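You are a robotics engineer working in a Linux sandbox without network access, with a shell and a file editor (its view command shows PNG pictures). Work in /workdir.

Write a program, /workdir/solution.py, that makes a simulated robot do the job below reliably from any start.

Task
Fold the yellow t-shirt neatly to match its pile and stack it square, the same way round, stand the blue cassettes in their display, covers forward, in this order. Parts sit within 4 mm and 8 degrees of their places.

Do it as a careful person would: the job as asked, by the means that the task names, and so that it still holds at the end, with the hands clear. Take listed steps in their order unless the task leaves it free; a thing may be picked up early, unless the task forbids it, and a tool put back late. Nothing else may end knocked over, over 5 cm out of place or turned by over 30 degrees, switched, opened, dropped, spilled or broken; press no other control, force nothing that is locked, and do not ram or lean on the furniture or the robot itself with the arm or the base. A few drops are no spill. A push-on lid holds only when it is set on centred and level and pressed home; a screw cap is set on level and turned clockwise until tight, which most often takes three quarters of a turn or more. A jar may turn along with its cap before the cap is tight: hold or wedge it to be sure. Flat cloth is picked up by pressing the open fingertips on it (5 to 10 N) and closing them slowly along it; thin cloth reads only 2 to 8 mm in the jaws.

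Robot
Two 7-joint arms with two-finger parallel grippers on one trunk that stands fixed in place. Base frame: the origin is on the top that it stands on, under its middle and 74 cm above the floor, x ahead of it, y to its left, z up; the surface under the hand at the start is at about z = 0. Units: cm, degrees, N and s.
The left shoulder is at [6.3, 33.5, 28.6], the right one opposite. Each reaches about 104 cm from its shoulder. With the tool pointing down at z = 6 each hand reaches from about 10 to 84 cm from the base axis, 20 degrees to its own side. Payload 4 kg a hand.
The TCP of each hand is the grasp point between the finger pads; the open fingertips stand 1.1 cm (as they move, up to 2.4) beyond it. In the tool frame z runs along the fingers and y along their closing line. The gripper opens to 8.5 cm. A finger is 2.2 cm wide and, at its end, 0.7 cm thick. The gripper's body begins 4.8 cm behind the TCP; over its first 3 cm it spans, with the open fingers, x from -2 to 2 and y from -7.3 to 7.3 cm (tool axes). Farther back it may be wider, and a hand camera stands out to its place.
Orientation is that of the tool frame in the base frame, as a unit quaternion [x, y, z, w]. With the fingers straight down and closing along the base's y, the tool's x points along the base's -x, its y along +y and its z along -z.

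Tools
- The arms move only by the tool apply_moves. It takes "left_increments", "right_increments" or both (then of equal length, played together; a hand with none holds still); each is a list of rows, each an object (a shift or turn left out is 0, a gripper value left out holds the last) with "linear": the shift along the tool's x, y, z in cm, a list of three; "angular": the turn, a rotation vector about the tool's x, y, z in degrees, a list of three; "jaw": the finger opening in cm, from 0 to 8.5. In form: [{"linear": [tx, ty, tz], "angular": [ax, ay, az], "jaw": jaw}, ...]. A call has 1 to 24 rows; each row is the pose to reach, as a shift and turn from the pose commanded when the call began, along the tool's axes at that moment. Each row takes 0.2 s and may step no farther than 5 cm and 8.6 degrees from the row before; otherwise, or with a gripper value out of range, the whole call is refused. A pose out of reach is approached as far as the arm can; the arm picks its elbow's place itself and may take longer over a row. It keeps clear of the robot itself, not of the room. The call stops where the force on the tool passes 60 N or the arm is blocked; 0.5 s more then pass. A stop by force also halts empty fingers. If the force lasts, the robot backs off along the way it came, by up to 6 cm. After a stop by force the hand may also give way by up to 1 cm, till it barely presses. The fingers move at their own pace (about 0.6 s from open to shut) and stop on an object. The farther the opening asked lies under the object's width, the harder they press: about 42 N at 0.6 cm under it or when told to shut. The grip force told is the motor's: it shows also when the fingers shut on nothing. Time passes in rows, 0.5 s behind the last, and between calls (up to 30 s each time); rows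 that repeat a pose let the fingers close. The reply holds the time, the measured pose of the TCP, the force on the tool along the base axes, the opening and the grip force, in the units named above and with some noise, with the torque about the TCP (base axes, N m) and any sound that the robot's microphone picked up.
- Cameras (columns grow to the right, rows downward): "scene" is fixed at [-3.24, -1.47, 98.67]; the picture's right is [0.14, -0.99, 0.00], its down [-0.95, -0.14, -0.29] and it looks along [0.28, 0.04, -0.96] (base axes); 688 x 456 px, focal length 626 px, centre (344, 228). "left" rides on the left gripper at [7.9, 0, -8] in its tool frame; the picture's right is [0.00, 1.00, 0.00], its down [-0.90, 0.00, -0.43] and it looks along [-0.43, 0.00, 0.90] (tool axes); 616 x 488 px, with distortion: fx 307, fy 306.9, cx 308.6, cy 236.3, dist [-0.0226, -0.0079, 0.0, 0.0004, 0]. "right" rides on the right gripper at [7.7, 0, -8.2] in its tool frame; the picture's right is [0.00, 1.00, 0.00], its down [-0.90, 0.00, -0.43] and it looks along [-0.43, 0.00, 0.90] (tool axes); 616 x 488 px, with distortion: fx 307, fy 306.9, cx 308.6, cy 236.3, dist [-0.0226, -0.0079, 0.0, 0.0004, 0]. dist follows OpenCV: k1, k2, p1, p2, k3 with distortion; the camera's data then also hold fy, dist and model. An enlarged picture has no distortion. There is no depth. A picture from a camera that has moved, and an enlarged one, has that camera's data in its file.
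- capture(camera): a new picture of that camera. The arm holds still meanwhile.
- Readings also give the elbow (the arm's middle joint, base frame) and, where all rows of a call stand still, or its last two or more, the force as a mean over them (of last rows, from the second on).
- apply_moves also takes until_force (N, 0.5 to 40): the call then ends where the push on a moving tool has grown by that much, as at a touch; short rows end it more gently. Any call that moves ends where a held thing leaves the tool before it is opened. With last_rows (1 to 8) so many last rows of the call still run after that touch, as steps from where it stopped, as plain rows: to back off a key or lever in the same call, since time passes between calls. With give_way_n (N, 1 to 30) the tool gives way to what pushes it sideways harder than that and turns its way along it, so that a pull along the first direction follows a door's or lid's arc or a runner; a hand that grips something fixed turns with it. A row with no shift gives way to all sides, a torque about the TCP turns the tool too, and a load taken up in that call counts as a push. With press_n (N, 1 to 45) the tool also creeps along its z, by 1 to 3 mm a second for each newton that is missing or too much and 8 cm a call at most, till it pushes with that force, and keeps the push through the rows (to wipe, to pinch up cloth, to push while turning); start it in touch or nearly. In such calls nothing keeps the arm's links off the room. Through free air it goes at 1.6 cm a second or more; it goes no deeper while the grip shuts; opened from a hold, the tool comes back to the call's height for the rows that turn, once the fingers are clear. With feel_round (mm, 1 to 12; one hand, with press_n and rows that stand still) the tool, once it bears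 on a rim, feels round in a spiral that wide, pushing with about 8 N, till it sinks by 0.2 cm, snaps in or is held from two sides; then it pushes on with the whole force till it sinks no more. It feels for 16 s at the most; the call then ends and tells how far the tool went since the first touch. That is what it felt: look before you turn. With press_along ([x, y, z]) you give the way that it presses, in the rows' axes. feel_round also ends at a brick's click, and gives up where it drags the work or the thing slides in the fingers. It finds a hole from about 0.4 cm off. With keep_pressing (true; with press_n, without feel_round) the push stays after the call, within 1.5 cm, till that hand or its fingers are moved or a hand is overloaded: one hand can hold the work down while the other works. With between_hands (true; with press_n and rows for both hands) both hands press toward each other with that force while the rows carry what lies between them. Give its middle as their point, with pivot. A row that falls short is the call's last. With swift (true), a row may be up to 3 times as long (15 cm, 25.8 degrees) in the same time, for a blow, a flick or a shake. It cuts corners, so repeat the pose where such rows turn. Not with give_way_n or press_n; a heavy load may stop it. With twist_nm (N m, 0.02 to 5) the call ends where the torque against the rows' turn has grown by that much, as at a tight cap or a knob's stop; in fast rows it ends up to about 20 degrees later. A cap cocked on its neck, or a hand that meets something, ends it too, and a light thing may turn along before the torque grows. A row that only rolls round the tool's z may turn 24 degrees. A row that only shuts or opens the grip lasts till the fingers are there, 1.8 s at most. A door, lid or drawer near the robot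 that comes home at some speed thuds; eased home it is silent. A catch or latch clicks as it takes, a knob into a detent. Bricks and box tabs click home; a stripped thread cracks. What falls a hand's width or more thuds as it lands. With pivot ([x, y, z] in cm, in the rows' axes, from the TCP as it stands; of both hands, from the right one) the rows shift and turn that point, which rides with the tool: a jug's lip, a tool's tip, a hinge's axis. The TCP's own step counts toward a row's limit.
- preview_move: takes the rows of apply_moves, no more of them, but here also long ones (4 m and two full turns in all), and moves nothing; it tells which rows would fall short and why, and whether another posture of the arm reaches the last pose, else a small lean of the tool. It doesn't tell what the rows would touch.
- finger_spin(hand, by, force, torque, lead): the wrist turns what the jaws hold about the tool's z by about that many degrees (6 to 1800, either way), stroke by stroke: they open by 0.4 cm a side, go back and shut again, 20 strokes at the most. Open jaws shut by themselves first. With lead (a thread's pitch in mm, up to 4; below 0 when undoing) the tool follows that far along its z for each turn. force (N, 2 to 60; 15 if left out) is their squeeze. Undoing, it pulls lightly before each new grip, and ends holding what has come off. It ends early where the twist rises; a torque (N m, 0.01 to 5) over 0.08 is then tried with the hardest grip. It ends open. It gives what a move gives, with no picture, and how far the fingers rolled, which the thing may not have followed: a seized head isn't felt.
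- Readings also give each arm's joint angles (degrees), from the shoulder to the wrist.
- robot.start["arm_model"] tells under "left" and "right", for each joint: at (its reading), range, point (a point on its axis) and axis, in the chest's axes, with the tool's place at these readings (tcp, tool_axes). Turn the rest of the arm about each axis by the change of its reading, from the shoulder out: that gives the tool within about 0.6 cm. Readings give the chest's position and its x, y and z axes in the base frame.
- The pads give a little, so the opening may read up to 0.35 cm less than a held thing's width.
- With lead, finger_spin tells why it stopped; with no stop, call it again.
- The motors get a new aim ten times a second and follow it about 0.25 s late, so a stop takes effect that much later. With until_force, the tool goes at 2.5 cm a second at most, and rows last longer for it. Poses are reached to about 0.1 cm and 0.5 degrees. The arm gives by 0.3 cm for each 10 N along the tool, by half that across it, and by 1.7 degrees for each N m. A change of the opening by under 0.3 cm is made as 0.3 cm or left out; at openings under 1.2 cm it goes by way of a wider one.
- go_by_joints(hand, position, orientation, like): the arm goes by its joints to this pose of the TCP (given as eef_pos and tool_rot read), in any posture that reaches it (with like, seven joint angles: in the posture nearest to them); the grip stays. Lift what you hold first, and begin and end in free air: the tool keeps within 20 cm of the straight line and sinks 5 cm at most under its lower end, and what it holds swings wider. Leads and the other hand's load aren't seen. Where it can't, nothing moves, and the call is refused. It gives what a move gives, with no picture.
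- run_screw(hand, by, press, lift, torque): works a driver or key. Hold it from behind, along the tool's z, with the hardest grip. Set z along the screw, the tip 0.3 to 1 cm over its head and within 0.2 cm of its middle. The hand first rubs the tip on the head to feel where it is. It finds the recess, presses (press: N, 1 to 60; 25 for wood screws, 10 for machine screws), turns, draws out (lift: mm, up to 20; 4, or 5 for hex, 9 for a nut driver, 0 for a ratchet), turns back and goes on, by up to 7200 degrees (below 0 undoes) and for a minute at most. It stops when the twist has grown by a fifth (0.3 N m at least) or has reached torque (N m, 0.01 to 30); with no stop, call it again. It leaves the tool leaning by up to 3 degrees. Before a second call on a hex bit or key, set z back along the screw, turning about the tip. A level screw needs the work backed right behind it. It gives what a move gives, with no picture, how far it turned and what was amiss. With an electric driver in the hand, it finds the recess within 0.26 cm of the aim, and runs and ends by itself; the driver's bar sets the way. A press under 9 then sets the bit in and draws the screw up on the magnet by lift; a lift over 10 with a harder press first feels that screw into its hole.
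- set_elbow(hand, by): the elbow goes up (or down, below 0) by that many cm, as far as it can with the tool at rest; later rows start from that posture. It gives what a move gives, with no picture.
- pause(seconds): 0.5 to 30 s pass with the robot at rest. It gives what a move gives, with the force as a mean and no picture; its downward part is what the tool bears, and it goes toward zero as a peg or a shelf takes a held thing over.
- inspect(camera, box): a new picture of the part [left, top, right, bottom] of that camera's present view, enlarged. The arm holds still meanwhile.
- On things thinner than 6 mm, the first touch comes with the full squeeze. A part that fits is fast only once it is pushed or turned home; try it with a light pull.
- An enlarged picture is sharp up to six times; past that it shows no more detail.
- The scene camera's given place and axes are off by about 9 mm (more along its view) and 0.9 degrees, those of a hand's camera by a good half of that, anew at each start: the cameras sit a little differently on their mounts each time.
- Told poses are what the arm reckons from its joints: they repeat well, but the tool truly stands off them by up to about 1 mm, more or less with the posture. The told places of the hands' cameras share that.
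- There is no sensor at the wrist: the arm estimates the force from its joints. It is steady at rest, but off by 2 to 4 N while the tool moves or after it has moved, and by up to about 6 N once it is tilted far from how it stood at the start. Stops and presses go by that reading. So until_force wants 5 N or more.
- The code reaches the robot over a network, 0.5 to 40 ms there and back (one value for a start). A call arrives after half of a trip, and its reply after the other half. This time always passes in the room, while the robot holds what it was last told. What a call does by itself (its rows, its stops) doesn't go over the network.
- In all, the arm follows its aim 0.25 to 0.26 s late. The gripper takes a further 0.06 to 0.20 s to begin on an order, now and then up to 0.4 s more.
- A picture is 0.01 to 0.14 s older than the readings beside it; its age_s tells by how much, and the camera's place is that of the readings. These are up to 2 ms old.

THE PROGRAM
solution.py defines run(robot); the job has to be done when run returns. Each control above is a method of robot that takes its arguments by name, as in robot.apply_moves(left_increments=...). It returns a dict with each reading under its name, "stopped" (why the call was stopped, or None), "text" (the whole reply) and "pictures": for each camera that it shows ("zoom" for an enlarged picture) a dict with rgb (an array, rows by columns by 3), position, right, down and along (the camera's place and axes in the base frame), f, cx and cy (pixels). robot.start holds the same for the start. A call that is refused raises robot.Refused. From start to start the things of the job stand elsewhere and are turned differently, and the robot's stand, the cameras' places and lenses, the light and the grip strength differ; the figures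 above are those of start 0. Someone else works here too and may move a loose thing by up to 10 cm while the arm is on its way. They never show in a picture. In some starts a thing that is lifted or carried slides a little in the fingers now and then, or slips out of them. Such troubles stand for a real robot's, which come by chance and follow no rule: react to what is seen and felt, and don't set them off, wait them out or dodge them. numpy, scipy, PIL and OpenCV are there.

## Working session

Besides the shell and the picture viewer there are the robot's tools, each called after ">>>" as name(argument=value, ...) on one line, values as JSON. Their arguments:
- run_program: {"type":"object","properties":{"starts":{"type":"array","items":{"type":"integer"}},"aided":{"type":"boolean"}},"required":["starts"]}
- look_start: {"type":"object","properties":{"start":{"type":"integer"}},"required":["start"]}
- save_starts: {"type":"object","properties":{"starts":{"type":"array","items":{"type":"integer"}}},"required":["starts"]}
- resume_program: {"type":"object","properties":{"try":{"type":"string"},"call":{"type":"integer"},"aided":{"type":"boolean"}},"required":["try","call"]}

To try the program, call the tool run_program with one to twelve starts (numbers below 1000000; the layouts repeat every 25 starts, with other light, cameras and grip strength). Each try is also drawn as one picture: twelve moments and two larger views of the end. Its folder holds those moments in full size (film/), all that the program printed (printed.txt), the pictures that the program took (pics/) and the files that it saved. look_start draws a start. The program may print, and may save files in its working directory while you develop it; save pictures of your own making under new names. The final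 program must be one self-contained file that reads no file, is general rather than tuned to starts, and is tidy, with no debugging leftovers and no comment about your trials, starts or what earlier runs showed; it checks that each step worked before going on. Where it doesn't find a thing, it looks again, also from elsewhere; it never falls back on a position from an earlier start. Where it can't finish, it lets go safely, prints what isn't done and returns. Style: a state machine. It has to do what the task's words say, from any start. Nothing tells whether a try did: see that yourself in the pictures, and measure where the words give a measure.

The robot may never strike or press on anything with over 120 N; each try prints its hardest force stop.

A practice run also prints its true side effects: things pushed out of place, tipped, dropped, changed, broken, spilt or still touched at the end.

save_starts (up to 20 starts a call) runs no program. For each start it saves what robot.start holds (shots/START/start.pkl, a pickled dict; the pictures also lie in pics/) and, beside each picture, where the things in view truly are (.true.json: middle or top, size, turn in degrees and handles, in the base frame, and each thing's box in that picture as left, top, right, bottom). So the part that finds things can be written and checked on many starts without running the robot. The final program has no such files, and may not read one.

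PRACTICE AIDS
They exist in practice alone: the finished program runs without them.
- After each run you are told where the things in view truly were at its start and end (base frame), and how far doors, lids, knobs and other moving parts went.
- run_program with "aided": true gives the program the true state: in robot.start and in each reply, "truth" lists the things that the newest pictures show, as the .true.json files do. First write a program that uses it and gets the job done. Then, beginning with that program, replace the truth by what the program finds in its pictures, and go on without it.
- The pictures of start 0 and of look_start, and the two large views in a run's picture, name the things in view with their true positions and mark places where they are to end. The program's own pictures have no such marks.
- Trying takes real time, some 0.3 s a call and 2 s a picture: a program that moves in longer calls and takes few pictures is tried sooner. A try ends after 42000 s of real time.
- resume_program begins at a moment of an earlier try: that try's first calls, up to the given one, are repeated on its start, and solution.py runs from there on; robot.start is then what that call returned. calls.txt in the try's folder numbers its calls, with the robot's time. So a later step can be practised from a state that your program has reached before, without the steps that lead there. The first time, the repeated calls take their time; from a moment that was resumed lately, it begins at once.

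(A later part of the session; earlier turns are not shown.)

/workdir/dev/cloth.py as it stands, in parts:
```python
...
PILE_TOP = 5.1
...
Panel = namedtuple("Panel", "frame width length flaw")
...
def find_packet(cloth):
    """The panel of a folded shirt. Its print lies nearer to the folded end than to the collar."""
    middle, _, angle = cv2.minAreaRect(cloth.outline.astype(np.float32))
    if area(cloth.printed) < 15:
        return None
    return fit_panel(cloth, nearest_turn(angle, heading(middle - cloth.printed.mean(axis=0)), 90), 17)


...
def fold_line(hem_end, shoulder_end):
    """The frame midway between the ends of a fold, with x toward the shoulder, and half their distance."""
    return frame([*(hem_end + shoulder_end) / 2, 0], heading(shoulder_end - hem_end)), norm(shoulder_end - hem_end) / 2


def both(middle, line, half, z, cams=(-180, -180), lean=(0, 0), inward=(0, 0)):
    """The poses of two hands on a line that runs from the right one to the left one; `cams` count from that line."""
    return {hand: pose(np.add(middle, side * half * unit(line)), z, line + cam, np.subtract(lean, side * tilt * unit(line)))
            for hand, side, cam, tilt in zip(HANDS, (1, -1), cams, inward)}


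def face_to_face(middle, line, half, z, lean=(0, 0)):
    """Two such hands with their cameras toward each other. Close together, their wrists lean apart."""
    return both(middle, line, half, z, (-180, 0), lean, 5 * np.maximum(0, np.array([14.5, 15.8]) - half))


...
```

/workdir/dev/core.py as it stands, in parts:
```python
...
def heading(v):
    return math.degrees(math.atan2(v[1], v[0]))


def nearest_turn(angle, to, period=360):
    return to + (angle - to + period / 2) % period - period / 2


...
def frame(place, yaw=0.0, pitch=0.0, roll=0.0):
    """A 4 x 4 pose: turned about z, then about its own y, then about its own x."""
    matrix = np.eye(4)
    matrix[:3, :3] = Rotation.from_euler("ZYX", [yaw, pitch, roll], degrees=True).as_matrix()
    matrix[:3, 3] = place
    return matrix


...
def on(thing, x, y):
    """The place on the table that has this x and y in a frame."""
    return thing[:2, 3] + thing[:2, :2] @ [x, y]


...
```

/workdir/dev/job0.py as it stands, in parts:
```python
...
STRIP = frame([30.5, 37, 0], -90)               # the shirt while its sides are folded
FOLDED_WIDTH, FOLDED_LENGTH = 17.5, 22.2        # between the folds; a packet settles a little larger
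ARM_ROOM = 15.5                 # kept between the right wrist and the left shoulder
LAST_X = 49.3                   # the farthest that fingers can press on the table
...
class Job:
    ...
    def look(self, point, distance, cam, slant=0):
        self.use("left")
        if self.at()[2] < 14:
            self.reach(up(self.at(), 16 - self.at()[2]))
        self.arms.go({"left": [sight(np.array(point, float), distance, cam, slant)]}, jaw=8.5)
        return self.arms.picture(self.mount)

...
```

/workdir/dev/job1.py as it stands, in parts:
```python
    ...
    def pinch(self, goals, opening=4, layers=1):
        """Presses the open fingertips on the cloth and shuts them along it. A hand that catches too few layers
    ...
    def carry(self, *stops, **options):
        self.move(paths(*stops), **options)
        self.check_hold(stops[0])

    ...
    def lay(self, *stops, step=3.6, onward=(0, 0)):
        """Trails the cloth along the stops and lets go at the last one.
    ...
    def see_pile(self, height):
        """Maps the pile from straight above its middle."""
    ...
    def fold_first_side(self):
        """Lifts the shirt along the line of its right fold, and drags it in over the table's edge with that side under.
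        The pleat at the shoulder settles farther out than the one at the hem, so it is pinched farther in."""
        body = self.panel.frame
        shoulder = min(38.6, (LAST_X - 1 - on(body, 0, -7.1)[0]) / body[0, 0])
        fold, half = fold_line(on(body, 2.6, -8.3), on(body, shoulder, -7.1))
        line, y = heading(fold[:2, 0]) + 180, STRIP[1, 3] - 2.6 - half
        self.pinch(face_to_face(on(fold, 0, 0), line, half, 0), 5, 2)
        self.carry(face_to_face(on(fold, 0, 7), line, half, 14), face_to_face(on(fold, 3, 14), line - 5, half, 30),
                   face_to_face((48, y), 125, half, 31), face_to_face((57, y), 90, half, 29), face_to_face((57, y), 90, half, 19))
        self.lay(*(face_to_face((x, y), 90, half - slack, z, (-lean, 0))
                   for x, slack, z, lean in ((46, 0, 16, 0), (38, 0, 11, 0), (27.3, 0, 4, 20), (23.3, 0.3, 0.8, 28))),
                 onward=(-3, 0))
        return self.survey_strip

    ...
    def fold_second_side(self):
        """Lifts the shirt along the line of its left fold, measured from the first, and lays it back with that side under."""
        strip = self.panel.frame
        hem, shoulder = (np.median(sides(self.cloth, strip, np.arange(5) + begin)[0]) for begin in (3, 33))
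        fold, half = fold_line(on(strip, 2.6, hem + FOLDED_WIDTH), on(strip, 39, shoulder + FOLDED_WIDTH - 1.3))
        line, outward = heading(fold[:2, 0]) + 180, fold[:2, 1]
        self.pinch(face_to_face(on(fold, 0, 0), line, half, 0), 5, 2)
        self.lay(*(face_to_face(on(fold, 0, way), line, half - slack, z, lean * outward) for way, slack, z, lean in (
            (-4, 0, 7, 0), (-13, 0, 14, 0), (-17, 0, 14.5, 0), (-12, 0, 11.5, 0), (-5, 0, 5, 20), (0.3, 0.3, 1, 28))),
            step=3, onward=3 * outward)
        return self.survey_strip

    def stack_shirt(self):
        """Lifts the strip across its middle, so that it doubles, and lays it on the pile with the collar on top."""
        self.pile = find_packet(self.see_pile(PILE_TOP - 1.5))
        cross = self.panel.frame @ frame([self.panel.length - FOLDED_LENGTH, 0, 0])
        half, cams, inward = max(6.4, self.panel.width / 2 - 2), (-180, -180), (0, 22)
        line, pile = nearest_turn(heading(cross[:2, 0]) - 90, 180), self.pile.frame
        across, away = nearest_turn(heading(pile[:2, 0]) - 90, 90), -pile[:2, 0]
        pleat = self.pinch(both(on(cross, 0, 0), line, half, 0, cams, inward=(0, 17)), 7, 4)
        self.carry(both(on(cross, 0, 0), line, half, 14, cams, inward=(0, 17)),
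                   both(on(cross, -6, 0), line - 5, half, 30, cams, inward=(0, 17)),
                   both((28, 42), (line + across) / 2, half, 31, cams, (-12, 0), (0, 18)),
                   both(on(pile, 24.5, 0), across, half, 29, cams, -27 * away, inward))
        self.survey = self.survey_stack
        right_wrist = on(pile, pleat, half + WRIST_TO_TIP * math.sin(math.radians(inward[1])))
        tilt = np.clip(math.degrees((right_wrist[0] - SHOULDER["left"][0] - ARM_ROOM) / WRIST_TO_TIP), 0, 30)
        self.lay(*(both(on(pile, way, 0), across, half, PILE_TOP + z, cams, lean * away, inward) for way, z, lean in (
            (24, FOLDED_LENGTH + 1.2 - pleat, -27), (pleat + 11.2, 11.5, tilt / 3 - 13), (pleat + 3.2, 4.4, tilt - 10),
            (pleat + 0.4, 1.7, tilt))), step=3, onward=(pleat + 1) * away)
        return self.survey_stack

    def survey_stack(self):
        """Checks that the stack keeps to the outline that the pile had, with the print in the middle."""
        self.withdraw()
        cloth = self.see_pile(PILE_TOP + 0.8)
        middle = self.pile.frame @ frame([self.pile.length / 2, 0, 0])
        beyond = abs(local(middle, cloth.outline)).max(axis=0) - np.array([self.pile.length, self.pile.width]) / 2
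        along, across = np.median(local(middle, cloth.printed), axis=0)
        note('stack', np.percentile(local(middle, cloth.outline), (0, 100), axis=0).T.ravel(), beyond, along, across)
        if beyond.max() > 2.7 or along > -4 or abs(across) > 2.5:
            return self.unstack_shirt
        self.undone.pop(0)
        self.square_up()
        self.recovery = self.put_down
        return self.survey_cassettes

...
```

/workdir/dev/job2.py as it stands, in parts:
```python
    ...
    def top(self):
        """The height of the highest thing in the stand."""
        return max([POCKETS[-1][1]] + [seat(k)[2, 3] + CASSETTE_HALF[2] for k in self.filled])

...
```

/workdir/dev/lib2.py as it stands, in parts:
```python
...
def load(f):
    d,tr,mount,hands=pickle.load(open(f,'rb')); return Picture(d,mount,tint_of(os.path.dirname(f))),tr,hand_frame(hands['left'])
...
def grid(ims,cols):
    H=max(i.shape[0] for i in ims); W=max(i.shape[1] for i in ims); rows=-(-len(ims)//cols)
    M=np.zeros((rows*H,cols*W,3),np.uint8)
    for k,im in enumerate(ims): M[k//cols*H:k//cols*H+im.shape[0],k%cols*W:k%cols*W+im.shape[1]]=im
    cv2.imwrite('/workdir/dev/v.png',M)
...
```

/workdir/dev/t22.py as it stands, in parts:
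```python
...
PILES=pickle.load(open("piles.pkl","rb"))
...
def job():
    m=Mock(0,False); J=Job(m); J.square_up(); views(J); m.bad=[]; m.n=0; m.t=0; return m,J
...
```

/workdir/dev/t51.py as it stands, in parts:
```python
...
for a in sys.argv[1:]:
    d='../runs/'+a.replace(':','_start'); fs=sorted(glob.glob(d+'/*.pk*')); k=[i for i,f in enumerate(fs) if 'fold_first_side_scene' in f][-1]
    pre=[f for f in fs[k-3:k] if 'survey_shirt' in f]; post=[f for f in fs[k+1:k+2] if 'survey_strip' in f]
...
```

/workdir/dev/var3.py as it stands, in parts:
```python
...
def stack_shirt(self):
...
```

View /workdir/dev/v.png

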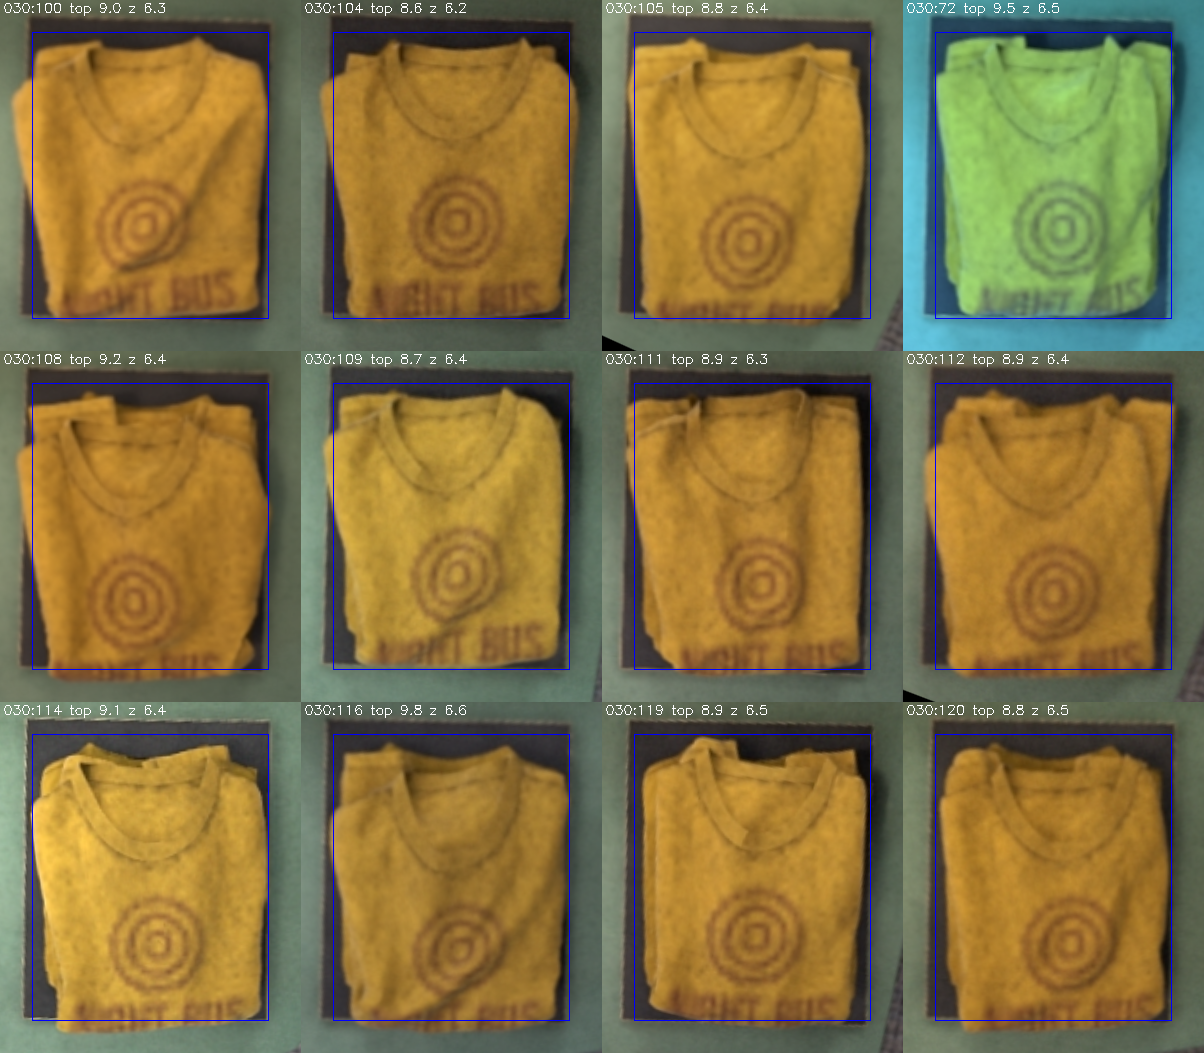

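```bash
cd /workdir/dev; cat lib2.py | head -40; cat > t52.py <<'E'
from lib2 import *
ims=[]
for a in sys.argv[1:]:
    d='../runs/'+a.replace(':','_start'); st=sorted(glob.glob(d+'/*oblique.pkl'))
    if not st: continue
    p,tr,h=load(st[-1]); b=np.ascontiguousarray(p.rgb[:270,130:490,::-1]); b=cv2.resize(b,None,fx=1.25,fy=1.25); cv2.putText(b,a,(3,12),0,0.45,(255,255,255)); ims.append(b)
grid(ims,3)
E
python3 t52.py 030:114 030:116 030:119 030:120 030:109 030:104
```

```text
import pickle,time,glob,re,sys
def note(*a): pass
exec(''.join(open('/workdir/dev/'+f).read() for f in ('core.py','cam.py','tape.py','cloth.py')))
np.set_printoptions(precision=2,suppress=True,linewidth=190)
import os,functools
@functools.lru_cache(None)
def tint_of(d):
    x=pickle.load(open(sorted(glob.glob(d+'/01_*.pkl'))[0],'rb')); return Picture(x[0],x[2]).tint
def load(f):
    d,tr,mount,hands=pickle.load(open(f,'rb')); return Picture(d,mount,tint_of(os.path.dirname(f))),tr,hand_frame(hands['left'])
def true_stand(tr):
    st=[t for t in tr if 'stand' in t['name']]
    return frame([*st[0]['centre'][:2],0],st[0]['yaw']-90) if st else None
def draw(pics,middle,half,cloth,marks=(),name='',cell=0.125):
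    rgb=0; seen=0
    for p in pics:
        v=p.view(p.rgb,frame(middle),half,cell); c=p.view(p.clear,frame(middle),half,cell)[...,None]
        rgb=np.where(seen,rgb,v); seen=np.where(seen,seen,c)
    im=np.ascontiguousarray(np.where(seen,rgb,rgb//2)[:,:,::-1].astype(np.uint8))
    px=lambda q:tuple(((np.asarray(q)[:2]-middle[:2])/cell+np.array(im.shape[:2])//2).round().astype(int)[::-1].tolist())
    for x in range(-10,70,10):
        cv2.putText(im,str(x),(0,px((x,0))[1]+4),0,0.35,(255,255,255))
        for y in range(-40,80,10): cv2.drawMarker(im,px((x,y)),(255,255,255),0,4)
    for y in range(-40,80,10): cv2.putText(im,str(y),(px((0,y))[0]-8,10),0,0.35,(255,255,255))
    if cloth is not None:
        for q in cloth.outline: cv2.circle(im,px(q),0,(255,0,255))
        for q in cloth.printed: cv2.circle(im,px(q),0,(255,0,0))
    for m in marks:
        m=np.array(m)
        if m.ndim==1: cv2.circle(im,px(m),3,(0,0,255),-1)
        else: cv2.polylines(im,[np.array([px(q) for q in m])],False,(255,255,0))
    cv2.putText(im,name,(4,im.shape[0]-5),0,0.42,(0,0,255)); return im
def grid(ims,cols):
    H=max(i.shape[0] for i in ims); W=max(i.shape[1] for i in ims); rows=-(-len(ims)//cols)
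    M=np.zeros((rows*H,cols*W,3),np.uint8)
    for k,im in enumerate(ims): M[k//cols*H:k//cols*H+im.shape[0],k%cols*W:k%cols*W+im.shape[1]]=im
    cv2.imwrite('/workdir/dev/v.png',M)
def box(P): return [on(P.frame,x,y*P.width/2) for x,y in((0,1),(P.length,1),(P.length,-1),(0,-1),(0,1))]
```

View /workdir/dev/v.png

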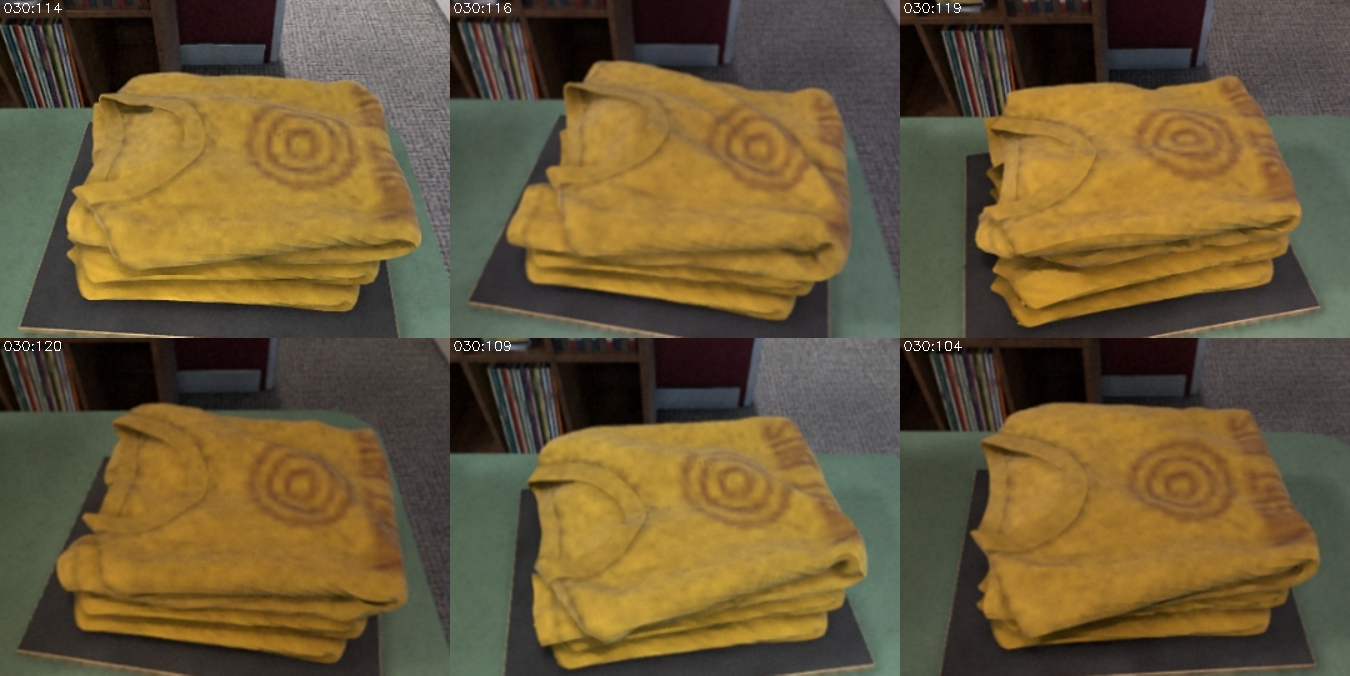

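```bash
cd /workdir/dev; for f in core cam tape cloth job0 job1 job2; do cp $f.py ${f}_030.py; done
python3 - <<'E'
import re
s=open('job1.py').read()
def rep(a,b):
    global s
    assert s.count(a)==1,(s.count(a),a); s=s.replace(a,b)
rep('''        shoulder = min(38.6, (LAST_X - 1 - on(body, 0, -7.1)[0]) / body[0, 0])
        fold, half = fold_line(on(body, 2.6, -8.3), on(body, shoulder, -7.1))''','''        shoulder = min(38.6, (LAST_X - 1 - on(body, 0, -7.4)[0]) / body[0, 0])
        fold, half = fold_line(on(body, 2.6, -8.6), on(body, shoulder, -7.4))''')
rep('''        self.lay(*(face_to_face((x, y), 90, half - slack, z, (-lean, 0))
                   for x, slack, z, lean in ((46, 0, 16, 0), (38, 0, 11, 0), (27.3, 0, 4, 20), (23.3, 0.3, 0.8, 28))),
''','''        self.lay(*(face_to_face((x, y), 90, half + pull, z, (-lean, 0))
                   for x, pull, z, lean in ((46, 0, 16, 0), (38, 0.4, 11, 0), (27.3, 0.4, 4, 20), (23.3, 0.3, 0.8, 28))),
''')
rep('on(strip, 2.6, hem + FOLDED_WIDTH)','on(strip, 2.6, hem + FOLDED_WIDTH - 0.7)')
rep('''        self.lay(*(face_to_face(on(fold, 0, way), line, half - slack, z, lean * outward) for way, slack, z, lean in (
            (-4, 0, 7, 0), (-13, 0, 14, 0), (-17, 0, 14.5, 0), (-12, 0, 11.5, 0), (-5, 0, 5, 20), (0.3, 0.3, 1, 28))),
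''','''        self.lay(*(face_to_face(on(fold, 0, way), line, half + pull, z, lean * outward) for way, pull, z, lean in (
            (-4, 0, 7, 0), (-13, 0.4, 14, 0), (-17, 0.4, 14.5, 0), (-12, 0.4, 11.5, 0), (-5, 0.4, 5, 20), (0.3, 0.3, 1, 28))),
''')
a=s.index('        """Lifts the strip across its middle'); b=s.index('        self.survey = self.survey_stack')
s=s[:a]+'''        """Lifts the strip across its middle, so that it doubles, and lays it on the pile with the collar on top.
        The fingers pinch close together, through the flaps underneath, which would otherwise swing out."""
        self.pile = find_packet(self.see_pile(PILE_TOP - 1.5))
        cross = self.panel.frame @ frame([self.panel.length - FOLDED_LENGTH, -0.4, 0])
        half, cams, inward = 4.2, (-180, -180), (9, 32)
        line, pile = nearest_turn(heading(cross[:2, 0]) - 90, 180), self.pile.frame @ frame([0.8, -0.4, 0])
        across, away = nearest_turn(heading(pile[:2, 0]) - 90, 90), -pile[:2, 0]
        pleat = self.pinch(both(on(cross, 0, 0), line, half, 0, cams, inward=inward), 7, 4)
        self.carry(both(on(cross, 0, 0), line, half, 14, cams, inward=inward),
                   both(on(cross, -6, 2), line - 5, half, 30, cams, inward=inward),
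                   both((28, 42), (line + across) / 2, half, 31, cams, (-12, 0), inward),
                   both(on(pile, 24.5, 0), across, half, 29, cams, -27 * away, inward))
'''+s[b:]
rep('if beyond.max() > 2.7 or along','if beyond.max() > min(1.8 + 0.4 * self.visits["unstack_shirt"], 2.7) or along')
open('job1.py','w').write(s)
s=open('job0.py').read(); rep('= 17.5, 22.2 ','= 18.2, 22.2 '); open('job0.py','w').write(s)
E
cat t49.py | head -60; cat job2.py
```

```text
exec(open('t22.py').read().split("if __name__")[0]); V={}; exec(open('var3_body.py').read())
class M2(Mock):
    def apply_moves(s,**k):
        n=len(s.bad); r=Mock.apply_moves(s,**k); return r
P=np.array(PILES); pick=[P[P[:,0].argmin()],P[P[:,0].argmax()],P[P[:,1].argmax()],P[P[:,1].argmin()],P[P[:,2].argmin()],P[P[:,2].argmax()]]
for v in eval(sys.argv[1]):
    print(v)
    for c in pick[:int(sys.argv[2])]:
        m,J=job(); pile=Panel(frame([*c[:2],0],c[2]+90)@frame([-11.4,0,0]),18.9,22.9,0)
        J.see_pile=lambda h:J.look((*c[:2],h),48,0); find_packet=lambda c:pile
        J.panel=Panel(frame([30.8,37,0],-90),v.get('w',17.3),44.,0); V.clear(); V.update(v)
        (_old_stack(J) if 'w' in v else J.stack_shirt()); rep(f"   {c}",m)

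    # ---- the cassettes

    def see_stand(self, picture):
        """Follows the stand in this picture, with the cassettes in it. False if it is not where it was."""
        clear = picture.clear
        for k in self.filled:
            place = self.stand @ seat(k)
            faces = picture.covered(place, CASSETTE_CORNERS) > picture.covered(place, CASSETTE_CORNERS[1::2] * [1.1, 1.5, 1])
            picture.clear = picture.clear & ~faces
        empty = [line for line in stand_lines(self.filled) if line in stand_lines([])]
        stand, met = fit(picture, edge_samples(empty or stand_lines(self.filled)), self.stand,
                         [0.5, 0.5, 0.02, 0, 0, 1], (5, 3, 2, 2))
        picture.clear = clear
        note('stand', round(met, 2), difference(self.stand, stand))
        if met > 0.7:
            self.stand = levelled(stand)
        return met > 0.7

    def locate_stand(self):
        """Looks for the stand, first where it was. Returns the picture that shows it."""
        for x, y in [on(self.stand, 3, 0)] + STAND_VIEWS:
            picture = self.look((x, y, 8), 32, -90)
            if self.see_stand(picture):
                return picture
            for filled in [self.filled] + [list(range(count)) for count in range(5)]:
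                stand = find_stand(picture, filled)
                if stand is not None:
                    self.stand = levelled(stand)
                    return picture
        raise Trouble("the display is not to be seen")

    def survey_cassettes(self):
        """Sees which pockets are filled and where the other cassettes are, and picks the next one."""
        picture = self.locate_stand()
        places = [self.stand @ seat(k) for k in range(len(POCKETS))]
        labels = [search(picture, LABEL_LINES, [up_by @ place for up_by in (np.eye(4), frame([0, 0, POCKET_DEPTH]))],
                         (0.5, 0.7), 0.1)[0] for place in places]
        self.filled = [k for k, (score, _) in enumerate(labels) if score > 0.65]
        self.seated &= set(self.filled)
        loose = [facing(picture, labels[k][1]) for k in self.filled if k not in self.seated]
        if len(self.filled) == len(POCKETS) and not loose:
            self.undone.pop()
            return None
        covered = [k for k in range(len(POCKETS)) if k not in self.filled and not pocket_empty(picture, self.stand, k)]
        self.pictures = []
        for view in [None] + STAND_VIEWS:
            if not loose:
                picture = picture if view is None else self.look((*view, 8), 32, -90)
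                self.pictures.append(picture)
                loose = [cassette for cassette in find_spines(picture, [places[k] for k in self.filled])
                         if gap(self.stand, cassette[:2, 3]).any() and sum(norm(cassette[:2, 3] - place) < 1 for place in self.missed) < 2]
        note('survey', self.filled, [difference(np.eye(4), c)[[0, 1, 2, 5]] for c in loose])
        if covered and len(self.filled) + len(loose) < len(POCKETS):
            self.place = np.mean([places[k][:2, 3] for k in covered], axis=0)
            return self.drag_cassette
        if not loose:
            return self.seek_fallen
        self.cassette = max(loose, key=lambda c: c[1, 3] + 20 * min(
            [4] + [norm(c[:3, 3] - other[:3, 3]) for other in loose if other is not c]))
        return self.take_cassette

    def top(self):
        """The height of the highest thing in the stand."""
        return max([POCKETS[-1][1]] + [seat(k)[2, 3] + CASSETTE_HALF[2] for k in self.filled])

    def take_cassette(self):
        """Grips the cassette by its faces from above, once a close look shows it still there."""
        for _ in range(4):
            self.travel(back(spine_grip(self.cassette), GRIP_DEPTH + 3.5), self.top() + 3, jaw=3.4)
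            cassette = near_spine(self.arms.picture(self.mount), self.cassette, (1.5, 1.2, 1.0), (np.eye(4), TURNED))
            if cassette is None:
                self.missed.append(self.cassette[:2, 3])
                raise Trouble("the cassette is no longer there")
            moved, self.cassette = abs(difference(self.cassette, cassette)), cassette
            if (moved < [0.7, 0.5, 1.5, 5, 5, 3]).all():
                break
        else:
            raise Trouble("the cassette's place is unclear")
        for k in self.filled:
            if stands_in(self.stand @ seat(k), cassette):
                self.seated.add(k)
                return self.survey_cassettes
        self.filled = [k for k in self.filled if norm(difference(self.stand @ seat(k), cassette)[:2]) > 1.5]
        self.reach(back(spine_grip(cassette), GRIP_DEPTH + 1), jaw=2.6)
        if self.touch(spine_grip(cassette), 8):
            self.reach(back(self.at(), 5))
            self.blocked += 1
            self.place = cassette[:2, 3]
            return self.drag_cassette if self.blocked % 2 == 0 and gap(self.stand, self.place).any() else self.survey_cassettes
        if abs(self.jaw(1.2) - 2 * CASSETTE_HALF[1]) > 0.3:
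            raise Trouble("the fingers did not shut on the cassette")
        self.held = in_jaws(np.linalg.inv(self.hand()) @ cassette)
        return self.insert_cassette

    def see_held(self):
        """Measures how the cassette sits in the fingers. Returns the picture, with the cassette masked."""
        picture, hand = self.arms.picture(self.mount), self.hand()
        cassette = near_spine(picture, hand @ in_jaws(self.held) @ frame([0, 0, -0.5]), (1.8, 0.4, 1.25))
        if cassette is None or self.arms.width("left") < 1.4:
            raise Trouble("the cassette is not rightly in the fingers")
        self.held = np.linalg.inv(hand) @ cassette
        note('held', difference(np.eye(4), self.held))
        picture.clear = picture.clear & (1 - picture.covered(cassette, CASSETTE_CORNERS * [1.03, 1.15, 1]))
        return picture

    def carrying(self, cassette):
        """The hand pose that brings the held cassette to this frame."""
        return frame_pose(cassette @ np.linalg.inv(self.held), LEFT_AZIMUTH)

    def insert_cassette(self):
        """Carries the cassette to the first empty pocket, sights both there, and works it in till it stands."""
        if self.held[0, 0] < 0:
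            return self.put_down
        pocket = min(set(range(len(POCKETS))) - set(self.filled))
        for side in (-1) ** np.arange(pocket, pocket + 3):
            clearance = self.top() + 2.2 + CASSETTE_HALF[2] - seat(pocket)[2, 3]
            beside = self.carrying(self.stand @ frame([-4.2 if pocket < 2 else 4.2, 0, clearance]) @ seat(pocket))
            self.travel(beside, beside[2])
            picture = self.see_held()
            if not self.see_stand(picture) or not pocket_empty(picture, self.stand, pocket):
                raise Trouble("the empty pocket is not where it was")
            place = self.stand @ seat(pocket)
            self.travel(up(self.carrying(place), POCKET_DEPTH + 1.2), beside[2])
            self.see_held()
            way = [self.carrying(place @ step) for step in entry(side)]
            self.reach(way[0])
            if self.arms.play({"left": [(step, None) for step in way[1:]]}, until_force=16):
                self.touch(up(way[-1], -1.1), step=0.4)
            self.see_held()
            note('down', difference(place, self.hand() @ self.held))
            if stands_in(place, self.hand() @ self.held):
                self.filled.append(pocket)
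                self.seated.add(pocket)
                self.release()
                return self.survey_cassettes
        raise Trouble("the cassette does not go into its pocket")

    def release(self):
        self.held = None
        self.jaw(np.clip(self.arms.width(self.worker) + 1.1, 2.8, 8.5))
        self.reach(back(self.at(), 5))

    def put_down(self):
        """Sets down a cassette that is still held, an upright one on the bare table to be gripped anew."""
        holding = self.arms.width(self.worker) > 1.4 and self.arms.reading[self.worker + "_finger_force"] > 5
        if holding and self.held is not None:
            self.travel(self.carrying(frame([*next(self.free_spots), CASSETTE_HALF[2] + 2.5])), self.top() + 7)
        if holding:
            self.touch(up(self.at(), -self.at()[2]))
        self.release()
        return self.survey_cassettes

    # ---- fallen cassettes

    def without_stand(self, pictures):
        for picture in pictures:
            tops = [(seat(k) @ [*corner, 1])[:3] for k in self.filled for corner in CASSETTE_CORNERS]
            picture.clear &= 1 - picture.covered(self.stand, np.array(STAND_CORNERS + tops) * 1.04)
        return pictures

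    def seek_fallen(self):
        self.place = dark_patch(self.without_stand(self.pictures), *FALL_AREA, 0.17)
        note('patch', self.place)
        if self.place is None:
            raise Trouble("a cassette is not to be seen")
        return self.survey_fallen

    def survey_fallen(self):
        """Sees from several sides how a fallen cassette lies, and picks the step that brings it nearer to standing."""
        pictures = self.without_stand([self.look((*self.place, 3), 30, cam, slant) for cam, slant in FALLEN_VIEWS])
        self.fallen = find_fallen(pictures, self.place)
        if self.fallen is None:
            self.place = dark_patch(pictures, (*self.place, 2), (6, 6), 0.3)
            return self.survey_cassettes if self.place is None else self.drag_cassette
        box, half = self.fallen
        self.place = box[:2, 3]
        if half == ON_EDGE and face_shade(pictures, box, half, (0, 0, 1)) > LABEL_SHADE:
            self.cassette = box
            return self.take_cassette
        off = abs(difference(TIPPING, box))
        return self.tip_fallen if off[:2].max() < 6 and off[5] < 15 else self.fetch_fallen

    def shift_fallen(self, grip, goal, height):
        """Takes the fallen cassette with the hand at `grip` in its frame, and sets it down at the goal.
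        False if the fingers do not get round it."""
        box, half = self.fallen
        start, end = (frame_pose(place @ grip, azimuth(self.worker, place[:2, 3])) for place in (box, goal))
        self.travel(back(start, 4.5), self.top() + 3, jaw=min(8.5, 2 * half[1] + 2))
        short = self.touch(start, 8) and norm(self.at()[:3] - start[:3]) + 0.01
        if 0 < short < 1:
            self.reach(back(self.at(), 0.7))
        if short >= 1 or abs(self.jaw(2 * half[1] - 0.5) - 2 * half[1]) > 0.35:
            self.release()
            return False
        self.travel(up(end, 1.5), height)
        if not self.touch(up(end, -1.5)):
            raise Trouble("the cassette does not meet the table")
        self.release()
        self.place = goal[:2, 3]
        return True

    def fetch_fallen(self):
        """Brings the cassette to the bare table as it lies, with the hand that reaches all round the display."""
        box, half = self.fallen
        grips = [frame([0, 0, half[2] - 2.3], yaw) for yaw in (0, 180)]
        grips = [grip for grip in grips if all(gap(self.stand, box @ grip @ [*point, 1]).any() for point in HAND_OUTLINE)]
        grip = max(grips, key=lambda grip: (box @ grip)[0, 0], default=None)
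        self.use("right")
        if grip is not None and self.shift_fallen(grip, TIPPING @ frame([0, 0, half[2]]), self.top() + 2 * half[2]):
            return self.survey_fallen
        return self.drag_cassette

    def tip_fallen(self):
        """Tips the cassette by a quarter turn: onto its end with the spine toward the hand, or from there upright."""
        half = self.fallen.half
        grip = frame([half[0] - 2.6, 0, max(half[2] - 2.6, -0.4)], 180, -45)
        tipped = self.shift_fallen(grip, TIPPING @ frame([0, 0, half[0]], 0 if half == ON_EDGE else 90, -90), 12)
        self.cassette = TIPPING @ frame([0, 0, CASSETTE_HALF[2]], -90)
        return self.take_cassette if tipped and half == ON_END else self.survey_fallen

    def drag_cassette(self):
        """Draws a cassette that cannot be gripped off the stand, or away from it or from its neighbours,
        with the fingertips on top of it."""
        way = gap(self.stand, self.place)
        way = 4.5 * way / norm(way) if 0 < norm(way) < 8 else (4.5 if way.any() else 9) * unit(90)
        self.use("right")
        self.travel(pose(self.place, 16, nearest_turn(heading(way), 15)), 17, jaw=0)
        if self.touch(up(self.at(), -14.4)):
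            self.arms.go({"right": [self.at() + [*way, 0, 0, 0, 0]]}, 0.6, press_n=7)
            self.place = self.place + way
        return self.survey_fallen

    def clear_hands(self):
        """Opens both hands and takes them up and away from the things."""
        for hand, rest in (("right", ASIDE["right"]), ("left", pose((34, 10), 30, -30))):
            at = self.arms.at[hand]
            self.arms.go({hand: [up(at, max(0, 22 - at[2])), rest]}, jaw=4)


def run(robot):
    Job(robot).run()
```

```bash
cd /workdir/dev; cat tape.py
```

```text
# ---------------------------------------------------------------- the stand and the cassettes
# The stand's frame lies on the table under its middle, with x toward its front. A cassette's frame
# lies in its middle, with y toward its cover and z toward its spine.

BOARD_TOP = 0.9
POCKETS = [(6.3 - 4.2 * k, 3.05 + 1.61 * k) for k in range(4)]      # x of the middle, z of the rim
POCKET_HALF, POCKET_DEPTH = (0.98, 5.59), 1.55
STAND_HALF = np.array([8.4, 6.4])
STAND_CORNERS = [(x + dx, y, top) for x, z in POCKETS for dx in (-2.1, 2.1) for y in (-6.4, 6.4) for top in (BOARD_TOP, z)]
CASSETTE_HALF = np.array([5.45, 0.85, 3.5])
CASSETTE_CORNERS = np.array(list(itertools.product((-1, 1), repeat=3))) * CASSETTE_HALF
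LABEL_HALF = (5.16, 0.70)
LABEL_LINES = rectangle(0, 0, 3.5, *LABEL_HALF, 1)
STRIPE_LINES = [Line(0, 0.405, 3.5, 4.6, 1, -1), Line(0, 0.578, 3.5, 4.6, 1, 1)]
FAR_SPINE, NEAR_SPINE = edge_samples(LABEL_LINES[:3]), edge_samples(LABEL_LINES[:3] + STRIPE_LINES)
TURNED = frame([0, 0, 0], 180)
GRIP_DEPTH, GRIP_LEAN = 2.8, 8      # of the fingertips under a cassette's spine; of the hand along it
LEFT_AZIMUTH = -55              # the way in which the left arm reaches to the display


def seat(pocket):
    """The frame of a cassette that stands in a pocket, in the stand's frame."""
    x, rim = POCKETS[pocket]
    return frame([x, 0, rim - POCKET_DEPTH + CASSETTE_HALF[2]], -90)


def entry(side):
    """The way into a pocket, in the seat's frame: one end dips and feels across for the pocket,
    slides up to the pocket's end, and then the other end comes down."""
    way = [(0.45, 0.35, -0.5, 7), (0.45, 0.35, 0, 7), (0.45, 0.35, 0.2, 7), (0.45, 0.2, 0.22, 7), (0.45, 0.07, 0.24, 7),
           (0.45, -0.07, 0.26, 7), (0.45, -0.2, 0.28, 7), (0.45, -0.35, 0.3, 7), (0.45, -0.35, 0.32, 7), (0.45, -0.1, 0.4, 7),
           (0.45, 0.1, 0.5, 7), (0.2, 0.1, 0.6, 7), (-0.15, 0, 0.7, 7), (-0.15, 0, 0.75, 7), (-0.2, 0, 0.85, 5),
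           (-0.2, 0, 1, 2.5), (0.05, 0, 1.1, 0), (0.22, 0, 1.15, 0), (0.08, 0, 1.2, 0)]
    corner = CASSETTE_HALF * [1, 0, 1]
    return [frame(np.array([along, side * across, POCKET_DEPTH - depth]) - corner, 0, -tilt) @ frame(corner)
            for along, across, depth, tilt in way]


def stand_lines(filled):
    """The rims of the empty pockets and the labels in the filled ones."""
    return [line for k, (x, rim) in enumerate(POCKETS) for line in (
        rectangle(x, 0, seat(k)[2, 3] + CASSETTE_HALF[2], *LABEL_HALF[::-1], 1) if k in filled
        else rectangle(x, 0, rim, *POCKET_HALF, -1))]


def wood(picture):
    return ((abs(picture.red - 0.23) < 0.15) & (abs(picture.warm - 0.1) < 0.17)).astype(np.uint8)


def find_stand(picture, filled, heights=(0,)):
    """The stand's frame as it seems in one picture, or None."""
    brown = cv2.morphologyEx(wood(picture) & (picture.shade > 3.7), cv2.MORPH_OPEN, np.ones((3, 3), np.uint8)) & picture.clear
    count, parts, sizes, _ = cv2.connectedComponentsWithStats(cv2.dilate(brown, np.ones((25, 25), np.uint8)))
    if count < 2:
        return None
    brown &= parts == 1 + sizes[1:, cv2.CC_STAT_AREA].argmax()
    x, y, _ = picture.on_level(np.argwhere(brown).mean(axis=0)[::-1], 5.0)
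    lines = stand_lines(filled)
    found = search(picture, lines, [frame([x, y, z], yaw) for yaw in range(-48, 49, 4) for z in heights], (7, 6), keep=3)
    _, stand = max(found[:30], key=lambda pair: pair[0] - 1.5 * (
        brown > picture.covered(pair[1], STAND_CORNERS)).sum() / brown.sum())
    stand, met = fit(picture, edge_samples(lines), stand, [1, 1, 1, 1, 1, 2] if len(heights) > 1 else [1, 1, 0.1, 0, 0, 2])
    return stand if met > 0.5 else None


def pocket_empty(picture, stand, pocket):
    x, rim = POCKETS[pocket]
    met = fit(picture, edge_samples(rectangle(x, 0, rim, *POCKET_HALF, -1)), stand, [0.05, 0.05, 0, 0, 0, 0], (2,))[1]
    note('empty', met)
    return met > 0.5


def stands_in(place, cassette):
    return (abs(difference(place, cassette)) < [0.6, 0.7, 0.35, 5, 3, 5]).all()


def along_spine(y):
    return [(x, y, CASSETTE_HALF[2]) for x in np.linspace(-4.8, 4.8, 20)]


def facing(picture, cassette):
    """The cassette's frame, turned if need be so that the label's blue stripe lies on the side of y."""
    sides = [np.median(picture.values(picture.warm, cassette, along_spine(y))) for y in (-0.5, 0.5)]
    return cassette if sides[1] <= sides[0] else cassette @ TURNED


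def far_spine(picture, guess, height_slack):
    """The frame of a level cassette seen from afar near the guess, or None: a white label in a dark border."""
    cassette, met = fit(picture, FAR_SPINE, facing(picture, guess), [1, 1, height_slack, 0, 0, 2], (4, 3, 2))
    margin, border = ([picture.values(picture.shade, cassette, along_spine(y)) for y in ys]
                      for ys in ((-0.6, -0.5, -0.4), (-0.9, -0.8)))
    margin, border = np.max(margin, axis=0), np.min(border, axis=0)
    white = (np.percentile(margin, 15) > picture.table_shade and np.percentile(margin - border, 15) > 0.08
             and -0.19 < np.median(picture.values(picture.red, cassette, along_spine(-0.4))) < 0.08)
    note('far', round(met, 2), white, difference(guess, cassette))
    return cassette if met > 0.86 and white and norm(difference(guess, cassette)[:3]) < 1.5 else None


def find_spines(picture, known):
    """The frames of the cassettes that stand upright on the board or the table, apart from the known ones."""
    x, y, _ = picture.on_level((picture.lens[0, 2], picture.lens[1, 2] / 2), 7.5)
    guesses = [frame([x, y, floor + CASSETTE_HALF[2]], yaw) for yaw in range(-90, 90, 3) for floor in (BOARD_TOP, 0)]
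    found = []
    for score, guess in search(picture, LABEL_LINES, guesses, (28, 28), 0.18, keep=5):
        if score > 0.6 and all((abs(difference(other, guess)[:2]) > [8, 1.5]).any() for other in known + found):
            cassette = far_spine(picture, guess, 0.5)
            found += [] if cassette is None else [cassette]
    return found


def near_spine(picture, guess, half, turns=(np.eye(4),)):
    """The frame of a cassette seen from close by within `half` of the guess, perhaps tipped toward one end; or None."""
    clear = picture.clear
    picture.clear = clear | picture.covered(guess, CASSETTE_CORNERS[1::2] * [1.4, 1.5, 1])
    guesses = [guess @ frame([0, 0, z], yaw, pitch) for z in np.arange(-half[2], half[2] + 0.01, 0.25)
               for yaw in (-2, 0, 2) for pitch in range(-15, 16, 3)]
    fits = [fit(picture, NEAR_SPINE, cassette @ turn, [1, 0.5, 1, 0, 5, 1], (5, 4, 3, 2))
            for _, cassette in search(picture, LABEL_LINES, guesses, half[:2], 0.1)[:5] for turn in turns]
    picture.clear = clear
    cassette, met = max(fits, key=lambda pair: pair[1])
    note('spine', round(met, 2), difference(guess, cassette))
    return cassette if met > 0.8 and (abs(difference(guess, cassette)[:3]) < np.add(half, 0.7)).all() else None


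def levelled(thing):
    return frame([*thing[:2, 3], 0], heading(thing[:2, 0]))


def spine_grip(cassette):
    """The hand pose that holds a cassette by its faces from the spine's side."""
    grips = [frame_pose(cassette @ turn @ frame([0, 0, CASSETTE_HALF[2] - GRIP_DEPTH], 0, -GRIP_LEAN), LEFT_AZIMUTH)
             for turn in (np.eye(4), TURNED)]
    return grips[0] if abs(grips[0][3] - LEFT_AZIMUTH) < 150 else grips[1]


def in_jaws(held):
    """A cassette's frame in the hand's, as the flat jaws force it: midway between them and parallel to them."""
    along = held[:3, 0] * [1, 0, 1] / norm(held[[0, 2], 0])
    across = np.array([0, np.sign(held[1, 1]), 0])
    squared = frame(held[:3, 3] * [1, 0, 1])
    squared[:3, :3] = np.column_stack([along, across, np.cross(along, across)])
    return squared


# ---------------------------------------------------------------- fallen cassettes
# A fallen cassette's frame has z up and y across its narrower side. Its spine lies at -y when it is flat,
# and at x when it stands on end.

FLAT, ON_END, ON_EDGE = (5.45, 3.5, 0.85), (3.5, 0.85, 5.45), (5.45, 0.85, 3.5)     # its half sizes
LABEL_SHADE = -0.45             # a label is brighter than this beside the table, the case is darker
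FALL_AREA = (31, -9, 2), (19, 30)
HAND_OUTLINE = [(x, y, 0) for x in (-3, 0, 3) for y in (-7.6, 0, 7.6)] + [(10.5, y, 0) for y in (-3, 3)]

Fallen = namedtuple("Fallen", "frame half")


def dark_patch(pictures, middle, half, least):
    """The place of the patch that lies farthest to the left and has at least that share of a cassette's colour; or None."""
    dark = seen = 0
    for picture in pictures:
        case = (picture.shade < picture.table_shade - 0.3) & (picture.warm - 0.12 < picture.red) & (picture.red < 0.1)
        dark = dark + picture.view(case * picture.clear, frame(middle), half, 0.5)
        seen = seen + picture.view(picture.clear, frame(middle), half, 0.5)
    share = cv2.GaussianBlur((dark / np.maximum(seen, 1)).astype(np.float32), (0, 0), 3)
    tops = np.argwhere((share == cv2.dilate(share, np.ones((7, 7)))) & (share > max(least, share.max() / 2)))
    return np.array(middle[:2]) + 0.5 * (tops[tops[:, 1].argmax()] - np.array(share.shape) // 2) if len(tops) else None


def silhouette(picture, box, half):
    """The level edges along which a dark box borders on its background in the picture."""
    eye = difference(box, picture.place)
    return [line._replace(z=half[2] * np.sign(line.sign * (line[line.axis] - eye[line.axis])))
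            for line in rectangle(0, 0, 0, *half[:2], -1)]


def face_shade(pictures, box, half, side):
    """How bright the face of a box is toward which `side` points; undecided if no picture shows it."""
    points = np.where(side, side, list(itertools.product(np.linspace(-0.7, 0.7, 5), repeat=3))) * half
    shades = [np.percentile(picture.values(picture.shade, box, points), 70) - picture.table_shade for picture in pictures
              for eye in [difference(box, picture.place)[:3] - np.multiply(side, half)]
              if eye @ side > 0.2 * norm(eye) and picture.values(picture.clear, box, points).mean() > 0.8]
    note('shade', side, np.array(shades))
    return min(shades, default=LABEL_SHADE)


def find_fallen(pictures, place):
    """The cassette near that place, in whichever posture, or None."""
    fits = []
    for half, roll in ((FLAT, 0), (FLAT, 20), (FLAT, -20), (ON_END, 0), (ON_EDGE, 0)):
        guesses = [frame([*place, half[2] + 0.5 + 0.06 * abs(roll)], yaw, 0, roll) for yaw in range(-90, 90, 5)]
        maps = (sum(match(picture, silhouette(picture, guess, half), guess, (6, 6), 0.3) for picture in pictures) for guess in guesses)
        for _, guess in peaks(maps, guesses, 0.3)[:3]:
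            views = [(picture, edge_samples(silhouette(picture, guess, half)), guess) for picture in pictures]
            box, _, met = fit_edges(views, guess, [1, 1, 1] + [8 if half == FLAT else 1] * 2 + [3], reaches=(8, 6, 4, 3, 2))
            note('  fit', half, roll, round(met, 2), difference(np.eye(4), box))
            fits.append((met, half, box))
    met, half, box = max(fits, key=lambda fitted: fitted[0])
    side = np.array((0, -1, 0) if half == FLAT else (1, 0, 0))
    if face_shade(pictures, box, half, side) < face_shade(pictures, box, half, -side):
        box = box @ TURNED
    note('fallen', round(met, 2), half, difference(np.eye(4), box))
    return Fallen(box, half) if met > 0.55 else None


def gap(stand, place):
    """The shortest way from the stand's outline to a place."""
    inside = local(stand, place[:2])
    return stand[:2, :2] @ (inside - np.clip(inside, -STAND_HALF, STAND_HALF))
```

```bash
cd /workdir/dev; cat > t53.py <<'E'
exec(open('t22.py').read().split("if __name__")[0])
P=np.array(PILES); pick=[P[P[:,0].argmin()],P[P[:,0].argmax()],P[P[:,1].argmax()],P[P[:,1].argmin()],P[P[:,2].argmin()],P[P[:,2].argmax()]]
for c in pick:
    m,J=job(); pile=Panel(frame([*c[:2],0],c[2]+90)@frame([-11.4,0,0]),18.9,22.9,0)
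    J.see_pile=lambda h:J.look((*c[:2],h),48,0); find_packet=lambda c:pile
    J.panel=Panel(frame([30.8,37,0],-90),17.5,44.,0)
    J.stack_shirt(); rep(f"   {c}",m)
E
timeout 500 python3 t53.py 2>&1 | cut -c1-220 | tail -20; python3 strip.py
```

```text
   [21 58 93 11] t19 [(2, '0.9', 'L.cam-R.wrist', '0.0'), (3, '0.9', 'L.cam-R.wrist', '0.0'), (4, '0.9', 'L.cam-R.wrist', '0.0'), (5, '-0.3', 'L.upper-R.cam', '0.0'), (6, '0.3', 'L.upper-R.cam', '0.0')]
   [34 57 93 15] t19 [(2, '0.7', 'L.cam-R.wrist', '0.0'), (3, '0.9', 'L.cam-R.wrist', '0.0'), (4, '0.9', 'L.cam-R.wrist', '0.0'), (5, '1.3', 'L.cam-R.wrist', '0.0')]
   [29 59 88 13] t19 [(2, '0.9', 'L.cam-R.wrist', '0.0'), (3, '0.9', 'L.cam-R.wrist', '0.0'), (4, '0.9', 'L.cam-R.wrist', '0.0'), (5, '1.3', 'L.cam-R.wrist', '0.0')]
   [33 51 81 20] t19 [(2, '0.7', 'L.cam-R.wrist', '0.0'), (3, '0.9', 'L.cam-R.wrist', '0.0'), (4, '0.9', 'L.cam-R.wrist', '0.0'), (5, '1.2', 'L.cam-R.wrist', '0.0')]
   [33 53 73 21] t19 [(2, '0.8', 'L.cam-R.wrist', '0.0'), (3, '0.9', 'L.cam-R.wrist', '0.0'), (4, '0.9', 'L.cam-R.wrist', '0.0'), (5, '1.0', 'L.cam-R.wrist', '0.0')]
   [ 31  56 114   5] t18 [(2, '0.9', 'L.cam-R.wrist', '0.0'), (3, '0.9', 'L.cam-R.wrist', '0.0'), (4, '0.9', 'L.cam-R.wrist', '0.0'), (5, '1.5', 'L.cam-R.wrist', '0.0')]
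1496 lines; long: [609, 716, 952, 1128, 1310]
undefined set() unused set()
attrs never read set()
```

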